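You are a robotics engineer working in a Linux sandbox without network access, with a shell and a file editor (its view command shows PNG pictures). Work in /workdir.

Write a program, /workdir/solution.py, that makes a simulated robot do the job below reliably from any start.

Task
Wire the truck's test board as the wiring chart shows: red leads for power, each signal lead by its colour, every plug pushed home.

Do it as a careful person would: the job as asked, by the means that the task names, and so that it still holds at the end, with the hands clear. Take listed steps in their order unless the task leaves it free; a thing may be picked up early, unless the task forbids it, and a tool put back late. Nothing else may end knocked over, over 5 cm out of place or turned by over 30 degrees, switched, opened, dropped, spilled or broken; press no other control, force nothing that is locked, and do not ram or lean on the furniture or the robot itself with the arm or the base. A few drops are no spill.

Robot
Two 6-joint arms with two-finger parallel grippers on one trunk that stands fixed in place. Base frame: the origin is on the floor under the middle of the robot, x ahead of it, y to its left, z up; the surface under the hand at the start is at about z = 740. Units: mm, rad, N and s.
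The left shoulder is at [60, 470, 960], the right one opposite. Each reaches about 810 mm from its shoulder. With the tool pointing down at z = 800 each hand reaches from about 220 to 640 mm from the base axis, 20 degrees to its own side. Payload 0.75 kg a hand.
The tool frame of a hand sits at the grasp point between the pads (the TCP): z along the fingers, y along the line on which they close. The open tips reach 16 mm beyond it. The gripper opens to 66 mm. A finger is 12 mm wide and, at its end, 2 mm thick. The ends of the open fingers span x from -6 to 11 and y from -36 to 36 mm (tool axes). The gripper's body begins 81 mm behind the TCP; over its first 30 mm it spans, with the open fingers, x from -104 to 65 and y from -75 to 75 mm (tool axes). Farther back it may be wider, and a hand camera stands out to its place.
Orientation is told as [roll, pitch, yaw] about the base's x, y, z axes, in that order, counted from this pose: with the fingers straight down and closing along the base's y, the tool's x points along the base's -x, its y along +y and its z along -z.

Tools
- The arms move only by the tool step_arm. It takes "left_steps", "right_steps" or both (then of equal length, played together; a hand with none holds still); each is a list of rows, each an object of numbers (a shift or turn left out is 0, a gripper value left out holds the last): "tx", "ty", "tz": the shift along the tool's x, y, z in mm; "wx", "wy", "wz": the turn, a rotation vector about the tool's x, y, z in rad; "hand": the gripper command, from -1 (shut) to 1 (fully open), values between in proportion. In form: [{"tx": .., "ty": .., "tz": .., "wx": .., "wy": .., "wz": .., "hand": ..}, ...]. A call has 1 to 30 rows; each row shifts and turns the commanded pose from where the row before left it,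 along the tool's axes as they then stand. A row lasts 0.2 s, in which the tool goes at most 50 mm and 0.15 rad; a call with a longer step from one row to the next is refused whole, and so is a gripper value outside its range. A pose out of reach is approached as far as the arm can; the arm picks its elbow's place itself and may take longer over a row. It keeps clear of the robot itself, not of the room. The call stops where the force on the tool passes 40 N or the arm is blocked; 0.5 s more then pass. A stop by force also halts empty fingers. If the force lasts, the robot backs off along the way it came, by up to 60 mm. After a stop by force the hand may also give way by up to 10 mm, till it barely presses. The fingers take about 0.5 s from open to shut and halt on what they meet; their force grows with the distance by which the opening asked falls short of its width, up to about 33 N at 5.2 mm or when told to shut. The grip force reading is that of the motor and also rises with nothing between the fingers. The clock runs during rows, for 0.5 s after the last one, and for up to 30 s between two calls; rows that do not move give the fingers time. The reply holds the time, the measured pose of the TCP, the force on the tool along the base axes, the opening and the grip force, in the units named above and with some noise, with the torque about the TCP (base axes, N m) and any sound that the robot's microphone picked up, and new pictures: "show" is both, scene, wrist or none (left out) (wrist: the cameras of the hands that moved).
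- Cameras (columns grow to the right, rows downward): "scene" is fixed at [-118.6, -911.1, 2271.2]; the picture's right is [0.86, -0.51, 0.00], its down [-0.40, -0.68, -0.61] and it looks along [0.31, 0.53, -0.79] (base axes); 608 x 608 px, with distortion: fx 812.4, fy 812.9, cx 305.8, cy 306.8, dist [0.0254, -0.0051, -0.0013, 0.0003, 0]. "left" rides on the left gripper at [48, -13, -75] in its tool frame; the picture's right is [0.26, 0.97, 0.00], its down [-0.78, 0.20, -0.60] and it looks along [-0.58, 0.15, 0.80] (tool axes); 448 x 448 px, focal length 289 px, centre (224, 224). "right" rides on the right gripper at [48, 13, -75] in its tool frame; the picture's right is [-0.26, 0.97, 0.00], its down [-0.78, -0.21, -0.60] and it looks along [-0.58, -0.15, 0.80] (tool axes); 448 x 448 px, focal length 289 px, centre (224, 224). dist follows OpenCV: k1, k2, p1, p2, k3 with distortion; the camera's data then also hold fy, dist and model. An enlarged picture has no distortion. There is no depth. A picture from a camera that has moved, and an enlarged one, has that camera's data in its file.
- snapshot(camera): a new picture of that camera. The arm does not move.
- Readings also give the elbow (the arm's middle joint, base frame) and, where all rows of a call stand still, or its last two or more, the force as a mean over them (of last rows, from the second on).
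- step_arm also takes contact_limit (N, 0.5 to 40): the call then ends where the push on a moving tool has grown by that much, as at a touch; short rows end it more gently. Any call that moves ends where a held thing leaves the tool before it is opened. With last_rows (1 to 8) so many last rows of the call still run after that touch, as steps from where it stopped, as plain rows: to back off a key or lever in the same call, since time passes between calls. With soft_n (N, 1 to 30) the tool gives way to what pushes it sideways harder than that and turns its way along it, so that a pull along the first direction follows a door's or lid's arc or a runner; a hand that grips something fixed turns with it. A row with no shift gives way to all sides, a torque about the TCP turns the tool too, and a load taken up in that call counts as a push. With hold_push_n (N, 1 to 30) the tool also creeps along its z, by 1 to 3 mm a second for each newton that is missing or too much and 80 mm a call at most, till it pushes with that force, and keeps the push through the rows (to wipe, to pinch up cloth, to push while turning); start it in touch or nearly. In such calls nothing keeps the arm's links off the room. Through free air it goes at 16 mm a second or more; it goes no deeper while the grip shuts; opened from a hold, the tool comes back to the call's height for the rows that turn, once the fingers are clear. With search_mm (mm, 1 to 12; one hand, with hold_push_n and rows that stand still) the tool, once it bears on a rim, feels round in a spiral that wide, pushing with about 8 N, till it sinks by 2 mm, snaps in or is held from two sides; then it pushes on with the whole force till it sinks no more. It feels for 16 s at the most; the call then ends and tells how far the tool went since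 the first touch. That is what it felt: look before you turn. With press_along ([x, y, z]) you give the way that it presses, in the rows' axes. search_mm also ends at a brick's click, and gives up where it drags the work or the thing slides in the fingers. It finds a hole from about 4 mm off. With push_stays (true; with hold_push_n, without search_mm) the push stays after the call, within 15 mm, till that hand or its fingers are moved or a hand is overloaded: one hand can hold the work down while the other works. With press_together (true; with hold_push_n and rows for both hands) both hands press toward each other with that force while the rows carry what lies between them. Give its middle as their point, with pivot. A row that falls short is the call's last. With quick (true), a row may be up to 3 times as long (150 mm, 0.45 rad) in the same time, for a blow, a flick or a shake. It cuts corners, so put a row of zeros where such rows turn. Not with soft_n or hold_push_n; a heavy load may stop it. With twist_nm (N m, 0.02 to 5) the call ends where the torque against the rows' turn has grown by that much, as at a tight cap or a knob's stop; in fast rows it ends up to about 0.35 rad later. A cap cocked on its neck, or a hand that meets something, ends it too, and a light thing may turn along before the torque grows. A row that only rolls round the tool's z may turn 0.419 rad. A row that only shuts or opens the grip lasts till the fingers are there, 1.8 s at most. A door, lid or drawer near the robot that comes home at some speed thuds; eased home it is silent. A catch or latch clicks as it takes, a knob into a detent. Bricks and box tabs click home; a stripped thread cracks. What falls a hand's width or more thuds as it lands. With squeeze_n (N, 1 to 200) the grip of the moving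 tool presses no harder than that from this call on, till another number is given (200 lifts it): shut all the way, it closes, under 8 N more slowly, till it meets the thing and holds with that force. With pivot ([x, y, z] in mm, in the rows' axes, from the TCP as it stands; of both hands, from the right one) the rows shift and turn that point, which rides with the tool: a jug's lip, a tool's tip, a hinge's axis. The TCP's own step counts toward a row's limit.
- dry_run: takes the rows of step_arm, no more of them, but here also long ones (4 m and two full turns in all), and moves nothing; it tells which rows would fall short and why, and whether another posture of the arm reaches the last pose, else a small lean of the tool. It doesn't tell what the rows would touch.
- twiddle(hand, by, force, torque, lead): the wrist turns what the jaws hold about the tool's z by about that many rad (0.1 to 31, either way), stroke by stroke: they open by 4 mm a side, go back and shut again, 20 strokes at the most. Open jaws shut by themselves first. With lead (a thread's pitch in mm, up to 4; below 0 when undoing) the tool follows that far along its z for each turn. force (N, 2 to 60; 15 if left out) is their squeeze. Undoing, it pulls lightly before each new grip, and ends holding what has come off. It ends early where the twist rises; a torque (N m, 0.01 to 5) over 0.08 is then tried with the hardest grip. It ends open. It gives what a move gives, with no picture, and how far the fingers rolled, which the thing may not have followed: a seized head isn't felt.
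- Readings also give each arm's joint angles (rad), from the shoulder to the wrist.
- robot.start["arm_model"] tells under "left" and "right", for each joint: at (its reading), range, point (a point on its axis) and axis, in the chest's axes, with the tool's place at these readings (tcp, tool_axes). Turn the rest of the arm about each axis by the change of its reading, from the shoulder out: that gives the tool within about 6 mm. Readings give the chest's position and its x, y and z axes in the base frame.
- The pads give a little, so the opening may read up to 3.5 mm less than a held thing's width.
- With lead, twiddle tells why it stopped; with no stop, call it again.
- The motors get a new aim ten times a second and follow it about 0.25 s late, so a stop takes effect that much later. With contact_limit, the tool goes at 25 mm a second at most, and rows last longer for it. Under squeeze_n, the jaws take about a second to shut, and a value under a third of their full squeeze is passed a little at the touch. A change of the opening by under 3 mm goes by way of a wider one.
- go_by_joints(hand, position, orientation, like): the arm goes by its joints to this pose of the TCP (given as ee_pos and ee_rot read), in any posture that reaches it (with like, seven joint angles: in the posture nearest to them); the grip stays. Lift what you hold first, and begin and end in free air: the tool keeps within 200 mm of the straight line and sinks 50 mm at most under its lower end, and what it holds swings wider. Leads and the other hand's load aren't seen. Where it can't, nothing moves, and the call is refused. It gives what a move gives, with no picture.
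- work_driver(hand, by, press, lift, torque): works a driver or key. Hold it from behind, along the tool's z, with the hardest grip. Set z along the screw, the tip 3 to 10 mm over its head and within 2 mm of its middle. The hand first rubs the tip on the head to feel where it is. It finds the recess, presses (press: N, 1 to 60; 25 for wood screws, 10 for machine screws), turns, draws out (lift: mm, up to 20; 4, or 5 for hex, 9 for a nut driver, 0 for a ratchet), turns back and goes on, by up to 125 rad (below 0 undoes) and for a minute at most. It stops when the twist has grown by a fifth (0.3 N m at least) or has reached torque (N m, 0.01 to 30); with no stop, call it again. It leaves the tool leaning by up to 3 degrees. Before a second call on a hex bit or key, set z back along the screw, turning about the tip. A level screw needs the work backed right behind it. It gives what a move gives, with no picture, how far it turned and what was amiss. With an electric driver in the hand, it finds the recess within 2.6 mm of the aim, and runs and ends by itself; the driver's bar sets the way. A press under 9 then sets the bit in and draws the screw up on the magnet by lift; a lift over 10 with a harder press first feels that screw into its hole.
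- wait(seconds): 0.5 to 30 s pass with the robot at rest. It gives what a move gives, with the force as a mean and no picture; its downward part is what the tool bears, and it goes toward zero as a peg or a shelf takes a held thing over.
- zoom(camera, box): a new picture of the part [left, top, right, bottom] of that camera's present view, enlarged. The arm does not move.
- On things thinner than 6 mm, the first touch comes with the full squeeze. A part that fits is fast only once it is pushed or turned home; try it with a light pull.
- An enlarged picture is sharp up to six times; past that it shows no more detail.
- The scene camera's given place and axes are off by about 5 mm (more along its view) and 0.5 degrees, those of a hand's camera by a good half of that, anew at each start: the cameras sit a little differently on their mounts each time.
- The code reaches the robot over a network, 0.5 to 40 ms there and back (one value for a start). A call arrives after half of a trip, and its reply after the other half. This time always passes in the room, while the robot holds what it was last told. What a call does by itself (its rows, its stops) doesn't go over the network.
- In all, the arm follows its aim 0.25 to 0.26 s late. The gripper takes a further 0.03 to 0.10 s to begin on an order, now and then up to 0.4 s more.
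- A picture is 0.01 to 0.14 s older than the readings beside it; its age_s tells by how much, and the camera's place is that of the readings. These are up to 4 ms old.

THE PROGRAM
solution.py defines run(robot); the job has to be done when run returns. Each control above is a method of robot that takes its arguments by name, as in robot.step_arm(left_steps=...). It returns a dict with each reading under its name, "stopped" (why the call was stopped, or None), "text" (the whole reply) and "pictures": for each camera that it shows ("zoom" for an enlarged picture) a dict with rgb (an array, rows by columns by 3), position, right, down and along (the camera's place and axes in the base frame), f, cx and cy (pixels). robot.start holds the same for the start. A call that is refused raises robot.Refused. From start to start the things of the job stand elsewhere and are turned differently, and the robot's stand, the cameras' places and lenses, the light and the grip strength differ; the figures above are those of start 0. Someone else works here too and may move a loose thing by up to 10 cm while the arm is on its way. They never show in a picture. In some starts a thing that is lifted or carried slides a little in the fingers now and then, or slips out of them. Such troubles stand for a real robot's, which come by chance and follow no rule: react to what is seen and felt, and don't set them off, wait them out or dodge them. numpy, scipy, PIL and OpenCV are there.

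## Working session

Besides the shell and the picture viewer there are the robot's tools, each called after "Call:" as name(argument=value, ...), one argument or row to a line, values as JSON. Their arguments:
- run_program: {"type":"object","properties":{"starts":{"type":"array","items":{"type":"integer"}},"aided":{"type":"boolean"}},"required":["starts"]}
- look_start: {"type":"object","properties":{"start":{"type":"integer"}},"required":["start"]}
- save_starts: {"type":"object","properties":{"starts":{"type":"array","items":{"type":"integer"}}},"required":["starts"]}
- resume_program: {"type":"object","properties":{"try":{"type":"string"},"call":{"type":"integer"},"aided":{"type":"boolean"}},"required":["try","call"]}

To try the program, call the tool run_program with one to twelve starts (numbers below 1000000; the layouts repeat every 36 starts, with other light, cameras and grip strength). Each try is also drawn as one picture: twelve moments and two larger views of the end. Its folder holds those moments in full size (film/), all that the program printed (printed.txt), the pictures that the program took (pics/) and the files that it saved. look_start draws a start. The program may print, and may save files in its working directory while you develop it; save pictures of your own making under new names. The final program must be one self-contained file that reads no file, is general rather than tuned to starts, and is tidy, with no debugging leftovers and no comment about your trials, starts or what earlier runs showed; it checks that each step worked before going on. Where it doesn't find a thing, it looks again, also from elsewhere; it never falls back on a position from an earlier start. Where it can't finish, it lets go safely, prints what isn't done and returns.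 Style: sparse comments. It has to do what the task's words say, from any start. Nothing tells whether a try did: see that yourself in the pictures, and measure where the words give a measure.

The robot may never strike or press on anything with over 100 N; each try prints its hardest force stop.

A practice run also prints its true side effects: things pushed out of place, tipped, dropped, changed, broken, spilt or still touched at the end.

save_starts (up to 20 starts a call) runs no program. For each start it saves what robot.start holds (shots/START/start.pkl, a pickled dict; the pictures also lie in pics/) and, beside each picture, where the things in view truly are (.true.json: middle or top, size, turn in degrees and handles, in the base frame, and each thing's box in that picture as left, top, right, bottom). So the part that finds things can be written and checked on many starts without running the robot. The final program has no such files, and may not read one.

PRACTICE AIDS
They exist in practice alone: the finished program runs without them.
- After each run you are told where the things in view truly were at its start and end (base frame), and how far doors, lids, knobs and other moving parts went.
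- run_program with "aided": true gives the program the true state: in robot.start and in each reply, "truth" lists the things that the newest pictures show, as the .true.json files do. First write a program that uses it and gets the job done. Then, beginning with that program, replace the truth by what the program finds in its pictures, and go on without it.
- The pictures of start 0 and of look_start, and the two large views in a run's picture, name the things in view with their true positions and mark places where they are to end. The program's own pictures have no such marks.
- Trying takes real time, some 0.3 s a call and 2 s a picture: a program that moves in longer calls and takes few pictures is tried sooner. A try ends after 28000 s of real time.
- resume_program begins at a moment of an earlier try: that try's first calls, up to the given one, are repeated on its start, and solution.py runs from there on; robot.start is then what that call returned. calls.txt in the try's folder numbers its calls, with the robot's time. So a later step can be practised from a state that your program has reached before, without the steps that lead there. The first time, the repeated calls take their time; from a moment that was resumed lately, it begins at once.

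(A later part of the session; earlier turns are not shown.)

```bash
cd /workdir/dev; wc -l p1_core.py p1b_arm.py p2_plugs.py p3_task.py p4_job.py dbg.py; cat build.sh; cat ed.py; cat p1_core.py
```

```text
  470 p1_core.py
  213 p1b_arm.py
  364 p2_plugs.py
  375 p3_task.py
  471 p4_job.py
   48 dbg.py
 1941 total
#!/bin/bash
cd /workdir
if [ "$1" = final ]; then cat dev/p1_core.py dev/p1b_arm.py dev/p2_plugs.py dev/p3_task.py dev/p4_job.py | grep -v '#D$' > solution.py
else cat dev/p1_core.py dev/p1b_arm.py dev/p2_plugs.py dev/p3_task.py dev/p4_job.py dev/dbg.py $@ > solution.py; fi
python3 -m py_compile solution.py && wc -l solution.py
def sub(path, old, new):
    s=open(path).read(); assert s.count(old)==1,(path,old[:60],s.count(old)); open(path,'w').write(s.replace(old,new))
def between(path, a, b, new):
    s=open(path).read(); assert s.count(a)==1,(path,a,s.count(a)); i=s.index(a); j=s.index(b,i) if b else len(s); open(path,'w').write(s[:i]+new+s[j:])
C,A,P,T,J,D=('/workdir/dev/'+n+'.py' for n in ('p1_core','p1b_arm','p2_plugs','p3_task','p4_job','dbg'))
"""Wires the test board: finds each lead with the hand cameras, plugs in both ends and checks them.

All places are in the board's frame (mm): the origin is the middle of the row of sockets,
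x goes into the board, y to the left and z up.
"""
import collections
import functools
import itertools

import cv2
import numpy as np
from scipy.ndimage import gaussian_filter1d, minimum_filter1d
from scipy.spatial import ConvexHull
from scipy.spatial.transform import Rotation

PITCH = 42.0
TABLE, TABLE_FRONT, TABLE_SIDE = -32.0, -330.0, 519.0
TOP = 22.0
HOUSINGS = [(0, 0, (190, 85, 30)), (1, 1, (88, 92, 102)), (2, 2, (175, 175, 168)), (3, 6, (28, 88, 55)),
            (7, 7, (115, 117, 125)), (8, 10, (35, 70, 150)), (11, 11, (100, 42, 130)), (12, 16, (42, 43, 46)),
            (17, 17, (52, 58, 75)), (18, 18, (112, 142, 152)), (19, 19, (150, 38, 40))]
POWER_SOCKETS = 10

SIZE = 448
FOCAL = 288.6
DOWN = np.diag([-1.0, 1.0, -1.0])
TIPS = np.array([3.3, 0.0, 16.0])
OPENING = 66.0
JOINTS = [0, 1, 3, 4, 5, 6]
STIFFNESS = np.array([75.0, 185.0, 150.0, 25.0, 100.0, 10.0])
X, Y, Z = np.eye(3)


# ---------------------------------------------------------------- geometry

def turn(vector):
    return cv2.Rodrigues(np.asarray(vector, float))[0]


def turn_of(R):
    return Rotation.from_matrix(R).as_rotvec()


def pose(R, p):
    M = np.eye(4)
    M[:3, :3], M[:3, 3] = R, p
    return M


def inverse(M):
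    return pose(M[:3, :3].T, -M[:3, :3].T @ M[:3, 3])


def apply(M, points):
    return np.asarray(points, float) @ M[:3, :3].T + M[:3, 3]


def nudge(M, step):
    """Shifts a pose by step[:3] and turns it about its own origin by step[3:]."""
    return pose(turn(step[3:]) @ M[:3, :3], M[:3, 3] + step[:3])


def gap(A, B):
    """The step that takes pose B to pose A."""
    return np.r_[A[:3, 3] - B[:3, 3], turn_of(A[:3, :3] @ B[:3, :3].T)]


def shifted(M, by):
    return pose(M[:3, :3], M[:3, 3] + by)


def axes(*columns):
    u, _, v = np.linalg.svd(np.array(columns, float).T)
    return u @ v


def unit(v):
    return v / np.maximum(np.linalg.norm(v, axis=-1, keepdims=True), 1e-9)


def wrap(angle):
    return (angle + np.pi) % (2 * np.pi) - np.pi


def heading_of(M):
    return np.arctan2(M[1, 0], M[0, 0])


def hand_at(point, yaw, lean):
    """The fingertips are at the point and point down, leaning by `lean` toward the heading `yaw`."""
    R = turn(Z * yaw) @ turn(-Y * lean) @ DOWN
    return pose(R, point - R @ TIPS)


def socket_y(k):
    return (9.5 - k) * PITCH


def sample(image, uv):
    count = uv.size // 2
    grid = np.zeros((count // 1024 + 1, 1024, 2), np.float32)
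    grid.reshape(-1, 2)[:count] = uv.reshape(-1, 2)
    values = cv2.remap(image, grid, None, cv2.INTER_LINEAR, borderValue=(np.nan,) * 3)
    return values.reshape((-1,) + image.shape[2:])[:count].reshape(uv.shape[:-1] + image.shape[2:])


class View:
    """A picture of a hand camera; `cam` is the camera's pose in the board's frame."""

    def __init__(self, picture, arm):
        self.rgb = np.asarray(picture['rgb'], np.float32)
        self.f = picture['f']
        self.centre = np.array([picture['cx'], picture['cy']]) - 0.5
        self.arm, self.width = arm, arm.width
        self.mount, self.cast, self.even = arm.mount, arm.cast, None
        self.cam = arm.tool() @ arm.mount
        self.free = self.finger_mask() == 0

    def project(self, points, cam=None):
        cam = self.cam if cam is None else cam
        local = (points - cam[:3, 3]) @ cam[:3, :3]
        return local[..., :2] / np.maximum(local[..., 2:], 1.0) * self.f + self.centre

    def glimpse(self, image, points, steps, cam):
        """The image's values at the points, for each of several steps of the camera."""
        R = (Rotation.from_rotvec(steps[:, 3:]).as_matrix() @ cam[:3, :3]).astype(np.float32)
        local = (np.float32(points - cam[:3, 3]) - np.float32(steps[:, None, :3])) @ R
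        return sample(image, local[..., :2] / np.maximum(local[..., 2:], 1) * self.f + self.centre)

    def frames(self, points, margin=0, cam=None):
        """Tells which points lie within the picture, widened by a margin."""
        return (np.abs(self.project(points, cam) - SIZE / 2) < SIZE / 2 + margin).all(-1)

    def rays(self, uv):
        xy = (np.asarray(uv, float) - self.centre) / self.f
        return np.concatenate([xy, np.ones_like(xy[..., :1])], -1) @ self.cam[:3, :3].T

    def on_level(self, uv, z):
        ray = self.rays(uv)
        return self.cam[:3, 3] + ray * (z - self.cam[2, 3]) / np.minimum(ray[..., 2:], -1e-3)

    def motion(self, points, cam=None):
        """Pixels moved per mm that the points move, as 2 x 3 matrices."""
        cam = self.cam if cam is None else cam
        local = (points - cam[:3, 3]) @ cam[:3, :3]
        depth = np.maximum(local[:, 2, None, None], 1.0)
        return self.f / depth * (cam[:3, :2].T - local[:, :2, None] / depth * cam[:3, 2])

    def finger_mask(self, margin=0.5):
        mask = np.zeros((SIZE, SIZE), np.uint8)
        for side in (1, -1):
            for solid in FINGER:
                points = finger_points(solid, side, self.width)
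                hull = cv2.convexHull(np.round(self.project(points, self.mount) * 8).astype(np.int32))
                cv2.fillConvexPoly(mask, hull, 1, shift=3)
        reach = 2 * int(margin * self.f / 90 + 1) + 1
        return cv2.dilate(mask, cv2.getStructuringElement(cv2.MORPH_ELLIPSE, (reach, reach)))

    def cover(self, points):
        """Leaves out of account what the hull of these points hides."""
        mask = np.zeros((SIZE, SIZE), np.uint8)
        cv2.fillConvexPoly(mask, cv2.convexHull(self.project(points).astype(np.int32)), 1)
        self.free = self.free & (mask == 0)

    def masked(self, image):
        image = image.astype(np.float32)
        image[~self.free] = np.nan
        return image

    def balanced(self):
        """The picture with the table's grey at about one."""
        if self.even is None:
            rgb = self.rgb / self.cast
            grey = rgb.mean(2)[::4, ::4]
            self.even = rgb / np.float32(max(np.percentile(grey, 90), 60))
        return self.even

    def mixed(self, weights):
        return self.masked(self.balanced() @ np.float32(weights))


def strongest(response, offsets):
    """Place and height of each row's peak; the height is zero where there is none."""
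    valid = np.isfinite(response).all(1)
    response = np.nan_to_num(response)
    peak = response.argmax(1)
    valid &= (peak > 0) & (peak < response.shape[1] - 1)
    peak = np.clip(peak, 1, response.shape[1] - 2)
    a, b, c = (response[np.arange(len(peak)), peak + k] for k in (-1, 0, 1))
    place = offsets[peak] + 0.5 * (offsets[1] - offsets[0]) * (a - c) / np.minimum(a - 2 * b + c, -1e-6)
    return place, np.where(valid, b, 0.0)


def robust_fit(J, r, noise, prior_mean, prior_info):
    """Solves J x = r with a Gaussian prior, disregarding outliers."""
    x = np.zeros(J.shape[1])
    for scale in (4.0, 3.0, 2.0, 1.5, 1.5):
        weight = 1 / (1 + ((J @ x - r) / (scale * noise)) ** 2) / noise ** 2
        info = J.T @ (J * weight[:, None])
        x = np.linalg.solve(info + prior_info, J.T @ (weight * r) + prior_info @ prior_mean)
    return x, info, np.abs(J @ x - r) / noise


# ---------------------------------------------------------------- the fingers

# Blade and root of a finger: x from the tip's middle, depth from the gripping face, z.
FINGER = [np.array([[5, 0, 16], [-5, 0, 16], [5, 2, 16], [-5, 2, 16], [16.8, 5.4, -40], [16.5, 26.6, -40],
                    [-30, 7, -56], [-30, 33, -56]], float),
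          np.array([[x, y, z] for y in (6, 40) for x, z in
                    ((17, -39), (23, -43), (28, -52), (28, -60), (-30, -56))], float)]


def finger_points(points, side, width):
    points = np.asarray(points, float)
    return np.stack([points[..., 0] + TIPS[0], side * (points[..., 1] + width / 2), points[..., 2]], -1)


def find_mount(view):
    """Finds the camera's true place on the gripper from the outlines of the open fingers."""
    outline = [((4.9, 2, 16), (11, 15.2, -14)), ((4.9, 0, 16), (-4.9, 0, 16)), ((-4.9, 0, 16), (-15.3, 2.9, -14))]
    points, along, inside = [], [], []
    for side in (1, -1):
        for ends in outline:
            a, b = finger_points(ends, side, view.width)
            for s in np.linspace(0.1, 0.9, 10):
                points.append(a + s * (b - a))
                along.append(unit(b - a))
                inside.append(finger_points((0, 4, -5), side, view.width))
    points, along, inside = np.array(points), np.array(along), np.array(inside)
    bright = np.minimum(view.rgb.max(2), 130)
    mount = nominal = view.arm.nominal_mount
    zoom = view.f / FOCAL
    for reach in (28, 16, 8, 4, 3):
        uv, motion = view.project(points, mount), view.motion(points, mount)
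        normal = unit(np.einsum('nij,nj->ni', motion, along))[:, ::-1] * [1, -1]
        normal *= np.sign(((uv - view.project(inside, mount)) * normal).sum(1))[:, None]
        offsets = np.arange(-reach * zoom, reach * zoom, 0.25)
        profile = sample(bright, uv[:, None] + normal[:, None] * offsets[:, None])
        place, height = strongest(gaussian_filter1d(profile, 4, order=1, mode='nearest'), offsets)
        seen = height > 2
        J = -np.einsum('ni,nij->nj', normal, motion)[seen]
        step, _, misfit = robust_fit(J, place[seen], reach * zoom / 10, nominal[:3, 3] - mount[:3, 3], np.eye(3) / 9)
        mount = shifted(mount, step)
    return mount, np.sum(misfit < 2.5) / len(points)


# ---------------------------------------------------------------- the board

def board_edges():
    """Short pieces of the edges of labels and holes: middle, half length as a vector, bright side."""
    pieces = []

    def outline(middle, u, v, sign):
        for across, along in ((u, v), (-u, v), (v, u), (-v, u)):
            count = max(2, round(np.linalg.norm(along) / (3.5 if sign < 0 else 2)))
            for s in (np.arange(count) + 0.5) / count * 2 - 1:
                pieces.append((middle + across + s * along, 0.8 * along / count, sign * unit(across)))

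    for first, last, colour in HOUSINGS:
        if min(colour) < 150:
            middle = (socket_y(first) + socket_y(last)) / 2
            outline(np.array([15.27, middle, 22.25]), 7.15 * X, (16.58 + (last - first) * PITCH / 2) * Y, -1)
        for k in range(first, last + 1):
            hole = socket_y(k) * Y
            if min(colour) < 150:
                outline(hole + 15.15 * Z, 4.06 * Z, 16.58 * Y, -1)
            if k < POWER_SOCKETS:
                outline(hole, 3.21 * Z, 6.56 * Y, 1)
            else:
                for angle in np.arange(6) * np.pi / 3:
                    out = np.cos(angle) * Z + np.sin(angle) * Y
                    pieces.append((hole + 2.12 * out, 0.4 * np.cross(X, out), out))
    return [np.array(column) for column in zip(*pieces)]


def board_colours():
    points, colours = [], []
    for first, last, colour in HOUSINGS:
        for y in np.arange(socket_y(last) - 14, socket_y(first) + 15, 7.0):
            for z in (-11, -5, 5, 15):
                points.append((0, y, z))
                colours.append((150, 150, 150) if z > 11 else colour)
            for x in (2, 12, 19, 27):
                points.append((x, y, TOP))
                colours.append((185, 185, 185) if 8 < x < 22 else colour)
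            points += [(1, y, -25), (-12, y, TABLE)]
            colours += [(115, 92, 58), (140, 140, 136)]
    return np.array(points, float), np.array(colours, np.float32)


EDGE_AT, EDGE_HALF, EDGE_BRIGHT = board_edges()
EDGE_UPRIGHT, EDGE_OF_HOLE = np.abs(EDGE_BRIGHT[:, 1]) > 0.6, EDGE_AT[:, 2] < 8
PAINT_AT, PAINT = board_colours()


def best_of(score, cov, first, brood):
    """Random search for the best step within a Gaussian spread; returns the step and its score."""
    root, rng = np.linalg.cholesky(cov), np.random.default_rng(0)
    tries = rng.normal(size=(first, len(cov))) * rng.uniform(0.7, 1.8, (first, 1))
    tries[0] = 0
    values = np.zeros(0)
    for k in range(9):
        fresh = tries[len(values):]
        scores = np.concatenate([score(part @ root.T) for part in np.array_split(fresh, len(fresh) // 500 + 1)])
        values = np.r_[values, scores - 0.003 * (fresh ** 2).sum(1)]
        order = np.argsort(-values)[:12]
        spread = 0.35 * 0.7 ** k * rng.uniform(0.2, 1.5, (12 * brood, 1))
        children = np.repeat(tries[order], brood, 0) + spread * rng.normal(size=(12 * brood, len(cov)))
        tries, values = np.vstack([tries[order], children]), values[order]
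    return root @ tries[0], values[0]


def match_colours(view, cov, doubt):
    """Rough camera pose from the row of coloured housings."""
    scale = view.f / np.linalg.norm(view.cam[[0, 2], 3])
    image = view.masked(cv2.GaussianBlur(view.rgb, (0, 0), 2.5 * scale))
    near = view.frames(PAINT_AT, 2 * doubt * scale)
    points, paint = PAINT_AT[near], PAINT[near]

    def score(steps):
        seen = view.glimpse(image, points, steps, view.cam)
        valid = np.isfinite(seen[..., 0]).astype(np.float32)
        seen = np.nan_to_num(seen)
        count = valid.sum(1)[:, None] + 1e-3
        mean_seen, mean_paint = np.ones(len(points), np.float32) @ seen / count, valid @ paint / count
        flat = seen.reshape(len(steps), -1)
        both = flat @ paint.ravel() - (count * mean_seen * mean_paint).sum(1)
        own = np.einsum('ij,ij->i', flat, flat) - (count * mean_seen ** 2).sum(1)
        model = valid @ (paint ** 2).sum(1) - (count * mean_paint ** 2).sum(1)
        return both / np.sqrt(np.abs(own * model) + 1) * (count / (count + 25))[:, 0]

    step, likeness = best_of(score, cov, *((20000, 50) if doubt > 50 else (int(60 * doubt), 5)))
    return nudge(view.cam, step) if likeness > 0.4 else view.cam


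def edges_in(view, cam, margin):
    """The pieces of edge that can be made out, a step of 1 mm across each as seen, and its length in pixels."""
    rays = EDGE_AT - cam[:3, 3]
    across = unit(np.cross(rays, EDGE_HALF))
    slant = (across * EDGE_BRIGHT).sum(1)
    scale = view.f / np.maximum(rays @ cam[:3, 2], 1.0)
    chosen = view.frames(EDGE_AT, margin, cam) & (np.abs(slant) * scale > np.where(EDGE_OF_HOLE, 1.5, 0.5))
    return np.flatnonzero(chosen), (across * np.sign(slant)[:, None])[chosen], scale[chosen]


def search_edges(view, start, cov, doubt):
    """Rough camera pose from the edges: those found count for a pose, those in sight but missing against it."""
    pieces, across, scale = edges_in(view, start, min(doubt * view.f / start[2, 3], 150))
    if len(pieces) < 6:
        return start, 0.0
    grey = view.masked(cv2.GaussianBlur(view.rgb.mean(2), (0, 0), max(0.2 * np.median(scale), 0.5)))
    step = across * np.maximum(0.45, 0.9 / scale)[:, None]
    points = np.vstack([EDGE_AT[pieces] + step, EDGE_AT[pieces] - step])
    weight = (1 + EDGE_UPRIGHT[pieces] + 0.5 * EDGE_OF_HOLE[pieces]).astype(np.float32)
    weight /= 10 + np.sum(weight * np.isfinite(sample(grey, view.project(EDGE_AT[pieces], start))))

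    def score(steps):
        bright, dark = np.split(view.glimpse(grey, points, steps, start), 2, axis=1)
        return np.nan_to_num(np.clip(5 * (bright - dark) / (bright + 20), 0, 1) - 0.3) @ weight

    step, value = best_of(score, cov, int(np.clip(150 * doubt ** 2, 1500, 30000)), 30)
    return nudge(start, step), value


def edge_misses(view, cam, reach):
    """For the pieces in sight: how far off each is found (NaN if it is not), and how that changes with the camera."""
    pieces, across, scale = edges_in(view, cam, -3)
    at, offsets = EDGE_AT[pieces], np.arange(-reach - 0.5, reach + 0.51, 0.1)
    spots = (at[:, None, None] + EDGE_HALF[pieces, None, None] * np.linspace(-1, 1, 5)[:, None, None]
             + across[:, None, None] * offsets[:, None])
    profile = sample(view.masked(view.rgb.mean(2)), view.project(spots, cam)).mean(1)
    response = gaussian_filter1d(profile, 2.0, axis=1, order=1, mode='nearest')[:, 5:-5] * 10
    place, height = strongest(response, offsets[5:-5])
    J, clear = -np.hstack([across, np.cross(at - cam[:3, 3], across)]), np.isfinite(response).all(1)
    return pieces[clear], np.where(height > 15, place, np.nan)[clear], J[clear], scale[clear]


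def fit_edges(view, cam, cov):
    """Camera pose and its information matrix from the board's edges, or None if too few of them fit."""
    for reach in (1.2, 0.8, 0.6, 0.6):
        pieces, place, J, scale = edge_misses(view, cam, reach)
        good = np.isfinite(place)
        noise = np.hypot(0.1, 0.25 / scale[good]) * reach / 0.6
        step, info, misfit = robust_fit(J[good], place[good], noise, gap(view.cam, cam), np.linalg.inv(cov))
        cam = nudge(cam, step)
    good[good] = misfit < 1.5
    judged = good | ~EDGE_OF_HOLE[pieces] | (len(pieces) < 20)
    upright = judged & EDGE_UPRIGHT[pieces]
    view.share = '%d/%d,%d/%d' % (good.sum(), judged.sum(), good[upright].sum(), upright.sum())  #D
    if good.sum() < 0.55 * judged.sum() + 2 or good[upright].sum() < 0.6 * upright.sum() - 1:
        return None
    return cam, info


def match_board(view, cov):
    middle = np.median(EDGE_AT[view.frames(EDGE_AT)], axis=0) - view.cam[:3, 3]
    across = np.cross(np.eye(3), unit(middle))
    moves = np.hstack([across, np.cross(middle, across)])
    doubt = np.sqrt(np.trace(moves @ cov @ moves.T))
    view.doubt = doubt  #D
    if doubt < 4.5 or np.linalg.norm(middle) < 200:
        return fit_edges(view, search_edges(view, view.cam, cov, doubt)[0], cov)
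    narrowed = np.linalg.inv(np.linalg.inv(cov) + moves.T @ moves / 2.5 ** 2)
    return fit_edges(view, search_edges(view, match_colours(view, cov, doubt), narrowed, 4.0)[0], cov)


def shows_hole(view, cam, socket):
    pieces, place, _, _ = edge_misses(view, cam, 0.6)
    own = EDGE_OF_HOLE[pieces] & (np.abs(EDGE_AT[pieces, 1] - socket_y(socket)) < 10)
    found = own & (np.abs(place) < 0.35)
    return found.sum() >= max(0.65 * own.sum(), 4) and (found & EDGE_UPRIGHT[pieces]).any()


class Calibration:
    """Kalman filter for the board's place (x, y, z, yaw) and the joints' reading errors of both arms."""

    def __init__(self):
        self.state = np.r_[500.0, 0.0, 740.0 - TABLE, 0.0, np.zeros(12)]
        joints = [0.012, 0.015, 0.02, 0.05, 0.05, 0.05]
        self.cov = np.diag(np.r_[60.0, 50.0, 3.0, 0.08, joints, joints] ** 2)

    def board(self):
        return pose(turn(Z * self.state[3]), self.state[:3])

    def drift(self, part, travel):
        """Play and sag change with every move."""
        play = np.array([0.001, 0.001, 0.0015, 0.005, 0.004, 0.005])
        change = play ** 2 * (np.minimum(np.abs(travel) / 0.02, 1) ** 2 * 0.3 + 5 * np.abs(travel))
        self.cov[part, part] += np.diag(change + 1e-8)

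    def sensitivity(self, view):
        arm, into = view.arm, inverse(self.board())[:3, :3]
        M, J = arm.forward(arm.q + self.state[arm.part])
        J[:3] += np.cross(J[3:].T, M[:3, :3] @ arm.mount[:3, 3]).T
        H = np.zeros((6, len(self.state)))
        H[:3, arm.part], H[3:, arm.part] = into @ J[:3], into @ J[3:]
        H[:3, :3] = -into
        H[:, 3] = -np.r_[np.cross(Z, view.cam[:3, 3]), Z]
        return H

    def sight(self, view, socket=None):
        """Places the view by the board in it and learns from that; tells whether the board (and socket) was found."""
        if view.frames(EDGE_AT).sum() < 12:
            return False
        H = self.sensitivity(view)
        floor = np.diag(np.r_[[0.1] * 3, [0.0007] * 3] ** 2)
        for doubt in (0.0, 0.025, 0.06):
            spread = self.cov.copy()
            spread[view.arm.part, view.arm.part] += np.diag(doubt * np.array([0.2, 0.2, 0.3, 1, 1, 1])) ** 2
            cov = H @ spread @ H.T + floor
            match = match_board(view, cov)
            if match and (socket is None or shows_hole(view, match[0], socket)):
                break
        else:
            note('  sight failed', view.f // 1, getattr(view, 'share', ''), 'nohole' if match else '')  #D
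            return False
        cam, info = match
        view.prior = view.cam, cov  #D
        note('  sight', view.f // 1, doubt, '%.1f' % view.doubt, view.share, 'chi %.1f' % np.sqrt(gap(cam, view.cam) @ np.linalg.solve(cov, gap(cam, view.cam))))  #D
        self.cov = spread
        weight = np.linalg.inv(cov)
        before = self.state.copy()
        for _ in range(3):
            miss = gap(cam, view.cam) + H @ (self.state - before)
            self.state = before + self.cov @ H.T @ weight @ miss
            view.cam = view.arm.tool() @ view.arm.mount
        known = weight - weight @ np.linalg.inv(weight + info / 3) @ weight
        self.cov = self.cov - self.cov @ H.T @ known @ H @ self.cov
        view.cam = cam
        return True
```

```bash
cd /workdir/dev; cat p1b_arm.py
```

```text
# ---------------------------------------------------------------- the arms

class Trail:
    """Learns each joint's friction, and how far the robot's own aim has strayed from the one reckoned here."""

    def __init__(self):
        self.friction = np.array([2, 11, 6, 5, 4, 4]) * 1e-3
        self.noise = np.array([1.2, 1.8, 3, 4, 3, 4]) * 1e-3
        self.cov = np.array([np.diag([3 * n, n]) ** 2 for n in self.noise])

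    def wander(self, amount):
        self.cov[:, 0, 0] += self.noise ** 2 * amount

    def learn(self, lag, way, exact):
        """Returns the stray of the aim."""
        stray = np.zeros(6)
        for j in np.flatnonzero(way):
            h = np.array([1, way[j]])
            variance = h @ self.cov[j] @ h + (self.noise[j] + (0 if exact else self.friction[j])) ** 2
            gain = self.cov[j] @ h / variance
            miss = np.clip(lag[j] - way[j] * self.friction[j], -4 * variance ** 0.5, 4 * variance ** 0.5)
            stray[j], self.friction[j] = gain[0] * miss, max(self.friction[j] + exact * gain[1] * miss, 0)
            self.cov[j] -= np.outer(gain, h @ self.cov[j])
        return stray


class Arm:
    def __init__(self, robot, name, calibration):
        self.robot, self.name, self.calibration = robot, name, calibration
        self.side = s = 1 if name == 'left' else -1
        self.part = slice(4, 10) if name == 'left' else slice(10, 16)
        model = robot.start['arm_model'][name]
        points, self.q = np.array(model['point']), np.array(model['at'])[JOINTS]
        self.shoulder = points[1] + np.round(robot.start['chest position'])
        links = np.diff([points[1], points[3], points[5], model['tcp']], axis=0)
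        self.upper, self.fore, self.hand = np.linalg.norm(links, axis=1)
        self.crank = np.arccos(links[0, 2] / self.upper) - self.q[1]
        self.nominal_mount = pose(axes((0.2561 * s, 0.9666, 0), (-0.7756, 0.2055 * s, -0.5968),
                                       (-0.5769, 0.1529 * s, 0.8024)), (48.3, -12.8 * s, -74.6))
        self.mount, self.cast, self.bias = self.nominal_mount, np.ones(3, np.float32), np.zeros(3)
        self.take(robot.start)
        self.aim, self.lag, self.way, self.trail, self.heard = self.q, np.zeros(6), np.zeros(6), Trail(), ''

    def forward(self, q):
        """The tool's pose in the base frame and its Jacobian."""
        up = -self.side * Z
        base = turn(up * q[0])
        elbow = self.shoulder + self.upper * base @ turn(Y * (q[1] + self.crank)) @ Z
        forearm = base @ turn(Y * (q[1] + q[2])) @ turn(up * q[3])
        wrist = elbow + self.fore * forearm[:, 2]
        R = forearm @ turn(Y * q[4]) @ turn(up * q[5])
        tcp = wrist + self.hand * R[:, 2]
        hinges = np.array([up, base[:, 1], base[:, 1], forearm @ up, forearm[:, 1], R @ up])
        levers = tcp - np.array([self.shoulder, self.shoulder, elbow, wrist, wrist, wrist])
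        return pose(R, tcp), np.vstack([np.cross(hinges, levers).T, hinges.T])

    def joints_for(self, target):
        """The joint readings at which the tool truly stands at `target`, or as near as the arm stretches."""
        M = self.calibration.board() @ target
        x, y, z = M[:3, 3] - self.hand * M[:3, 2] - self.shoulder
        a, b = self.upper, self.fore
        bend = np.arccos(np.clip((x * x + y * y + z * z - a * a - b * b) / (2 * a * b), -1, 1))
        tilt = np.arctan2(np.hypot(x, y), z) - np.arctan2(b * np.sin(bend), a + b * np.cos(bend))
        heading = np.arctan2(y, x)
        W = (turn(Z * heading) @ turn(Y * (tilt + bend))).T @ M[:3, :3]
        q = np.array([heading, tilt - self.crank, bend + self.crank, np.arctan2(W[1, 2], W[0, 2]),
                      np.arccos(np.clip(W[2, 2], -1, 1)), np.arctan2(W[2, 1], -W[2, 0])])
        q[[0, 3, 5]] *= -self.side
        return q - self.calibration.state[self.part]

    def strain(self, target):
        """Zero where the arm is at ease; it grows toward full stretch, a straight wrist and the joints' ends."""
        q = self.joints_for(target)
        level = np.array([q[1], -q[2], abs(q[3]), -q[4], q[4], abs(q[5])])
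        easy, limit = np.array([[1.0, -0.75, 1.4, -0.55, 1.9, 2.4], [1.17, -0.42, 2.6, -0.12, 2.12, 2.95]])
        excess = np.maximum((level - easy) / (limit - easy), 0)
        return 6 * np.sum(excess ** 2) if excess.max() < 1 else np.inf

    def turns_freely(self, start, end):
        """Tells whether the wrist gets from one pose to the other without going the long way round."""
        return abs(self.joints_for(end)[5] - self.joints_for(start)[5]) < 3.3

    def tool(self):
        """The true pose of the tool in the board's frame."""
        return inverse(self.calibration.board()) @ self.forward(self.q + self.calibration.state[self.part])[0]

    def set_reading(self, M, q):
        here, J = self.forward(q)
        weight = np.r_[[0.012] * 3, [2.5] * 3]
        A = J * weight[:, None]
        q = q + np.linalg.solve(A.T @ A + np.eye(6) * 0.5, A.T @ (gap(M, here) * weight))
        self.calibration.drift(self.part, q - self.q)
        self.q = q

    def take(self, reply):
        def get(key):
            return np.array(reply[f'{self.name}_{key}'], float)

        self.set_reading(pose(Rotation.from_euler('xyz', get('ee_rot')).as_matrix() @ DOWN, get('ee_pos')),
                         get('joint angles')[JOINTS])
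        self.width, self.force = float(get('grip_width')), get('contact_force')

    def leg(self, start, end, speed, ease):
        """Joint angles, one set a row, that carry the tool along a straight line while the wrist turns evenly."""
        a, b = self.forward(start)[0], self.forward(end)[0]
        count = int(max(np.linalg.norm(gap(a, b)[:3]) / 20, np.abs(end - start).max() / 0.1)) + 1
        qs, poses, bend = [start], [a], np.zeros(6)
        for s in np.arange(1, count) / count:
            q = start + s * (end - start)
            for _ in range(2):
                M, J = self.forward(q + bend)
                A, miss = J[:3, :3], a[:3, 3] + s * (b - a)[:3, 3] - M[:3, 3]
                bend[:3] += np.linalg.solve(A.T @ A + 400 * np.eye(3), A.T @ miss)
            qs.append(q + bend)
            poses.append(M)
        qs, poses = np.array(qs + [end]), poses + [b]
        steps = np.array([gap(there, here) for here, there in zip(poses, poses[1:])])
        time = np.cumsum(np.max([np.linalg.norm(steps[:, :3], axis=1) / speed, np.linalg.norm(steps[:, 3:], axis=1)
                                 / 0.125, np.abs(np.diff(qs, axis=0)).max(1) / 0.25], 0) + 1e-6)
        rows = np.cumsum([0.6] + [1] * max(int(np.ceil(time[-1] - 0.6 - sum(ease))), 0) + ease)
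        return np.array([np.interp(rows / rows[-1] * time[-1], np.r_[0, time], column) for column in qs.T]).T

    def play(self, aims, opening=None, rest=0, **options):
        """Commands one set of joint angles a row; tells whether all rows ran."""
        rows, here = [], self.forward(self.aim)[0]
        for aim in aims:
            there = self.forward(aim)[0]
            step = gap(there, here)
            parts = int(max(np.linalg.norm(step[:3]) / 49.5, np.linalg.norm(step[3:]) / 0.148)) + 1
            for k in range(parts):
                R = turn(step[3:] * k / parts) @ here[:3, :3]
                values = np.r_[R.T @ step[:3], R.T @ step[3:]] / parts
                rows.append(dict(zip(('tx', 'ty', 'tz', 'wx', 'wy', 'wz'), values.tolist())))
            self.aim, here = aim, there
        rows += [{'tx': 0.0} for _ in range(rest)]
        if opening is not None:
            rows = rows or [{}]
            rows[len(rows) // 2]['hand'] = 2 * min(opening, OPENING) / OPENING - 1
        for first in range(0, len(rows), 30):
            reply = self.robot.step_arm(**{f'{self.name}_steps': rows[first:first + 30]}, **options)
            self.take(reply)
            self.heard += str(reply.get('heard', ''))
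            if reply['stopped'] or any('out of reach' in key for key in reply):
                note('STOP', self.name, reply['stopped'], [k for k in reply if 'reach' in k], self.q, self.force)  #D
                self.aim = self.q
                self.trail.wander(60)
                return False
        return True

    def go(self, *targets, speed=44.0, exact=False, again=False, **options):
        """Moves through poses or joint angles, leading each joint by what it will trail.

        An exact move eases out; made again, it allows for most of the lag that it had before.
        """
        qs, before = [self.q], self.q
        ease = [step / speed for step in (22, 11, 5, 3.5, 3, 2) if step < speed] if exact else [0.5, 0.2]
        for k, target in enumerate(targets):
            end = target if target.ndim == 1 else self.joints_for(target)
            qs.extend(self.leg(qs[-1], end, speed, ease if k == len(targets) - 1 else []))
        extra = (self.lag - self.way * self.trail.friction) * 0.6 * again
        anchor, self.way, aims = qs[0].copy(), np.zeros(6), []
        for q in qs[1:]:
            moves = np.abs(q - anchor) > 6e-4
            self.way[moves], anchor[moves] = np.sign(q - anchor)[moves], q[moves]
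            aims.append(q + self.way * self.trail.friction + extra)
        done = self.play(aims, **options)
        self.moves.append((exact and done, before, qs[-1], self.aim, self.q, self.way.copy(), self.trail.friction.copy()))  #D
        self.trail.wander(min(0.1 + 6 * np.abs(self.q - before).max(), 4))
        if done:
            self.aim = self.aim - self.trail.learn(self.aim - self.q, self.way, exact)
        self.lag = self.aim - self.q
        return done

    def press(self, target, point, force):
        """Goes on from an exact move and aims past the target, so that the soft joints give this force at a point."""
        q = self.joints_for(target)
        M, J = self.forward(q)
        force = self.calibration.board()[:3, :3] @ force
        torques = J.T @ np.r_[force, np.cross(M[:3, :3] @ point, force)] / 1000
        aim = q + self.lag + torques / STIFFNESS
        return self.play([(self.aim + aim) / 2, aim])

    def correct(self, shift):
        """Adds a small shift to the aim."""
        done = self.play([self.aim + self.joints_for(shifted(self.tool(), shift)) - self.joints_for(self.tool())])
        self.lag = self.aim - self.q
        return done

    def relax(self):
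        """Takes the push off the joints."""
        return self.play([self.q])

    def grip(self, opening):
        return self.play([], opening)

    def look(self, box=None):
        if box is None:
            picture = self.robot.snapshot(camera=self.name)['pictures'][self.name]
        else:
            picture = self.robot.zoom(camera=self.name, box=box)['pictures']['zoom']
        cam = pose(axes(picture['right'], picture['down'], picture['along']), picture['position'])
        self.set_reading(cam @ inverse(self.nominal_mount), self.q)
        return View(picture, self)

    def look_at(self, point, size):
        """An enlarged picture, `size` pixels of the whole view wide, around a point."""
        local = apply(inverse(self.tool() @ self.mount), point)
        size = int(np.clip(size, SIZE // 6 + 1, SIZE))
        corner = np.clip(local[:2] / max(local[2], 1.0) * FOCAL + SIZE / 2 - size / 2, 0, SIZE - size)
        left, top = (int(v) for v in corner)
        return self.look([left, top, left + size, top + size])
```

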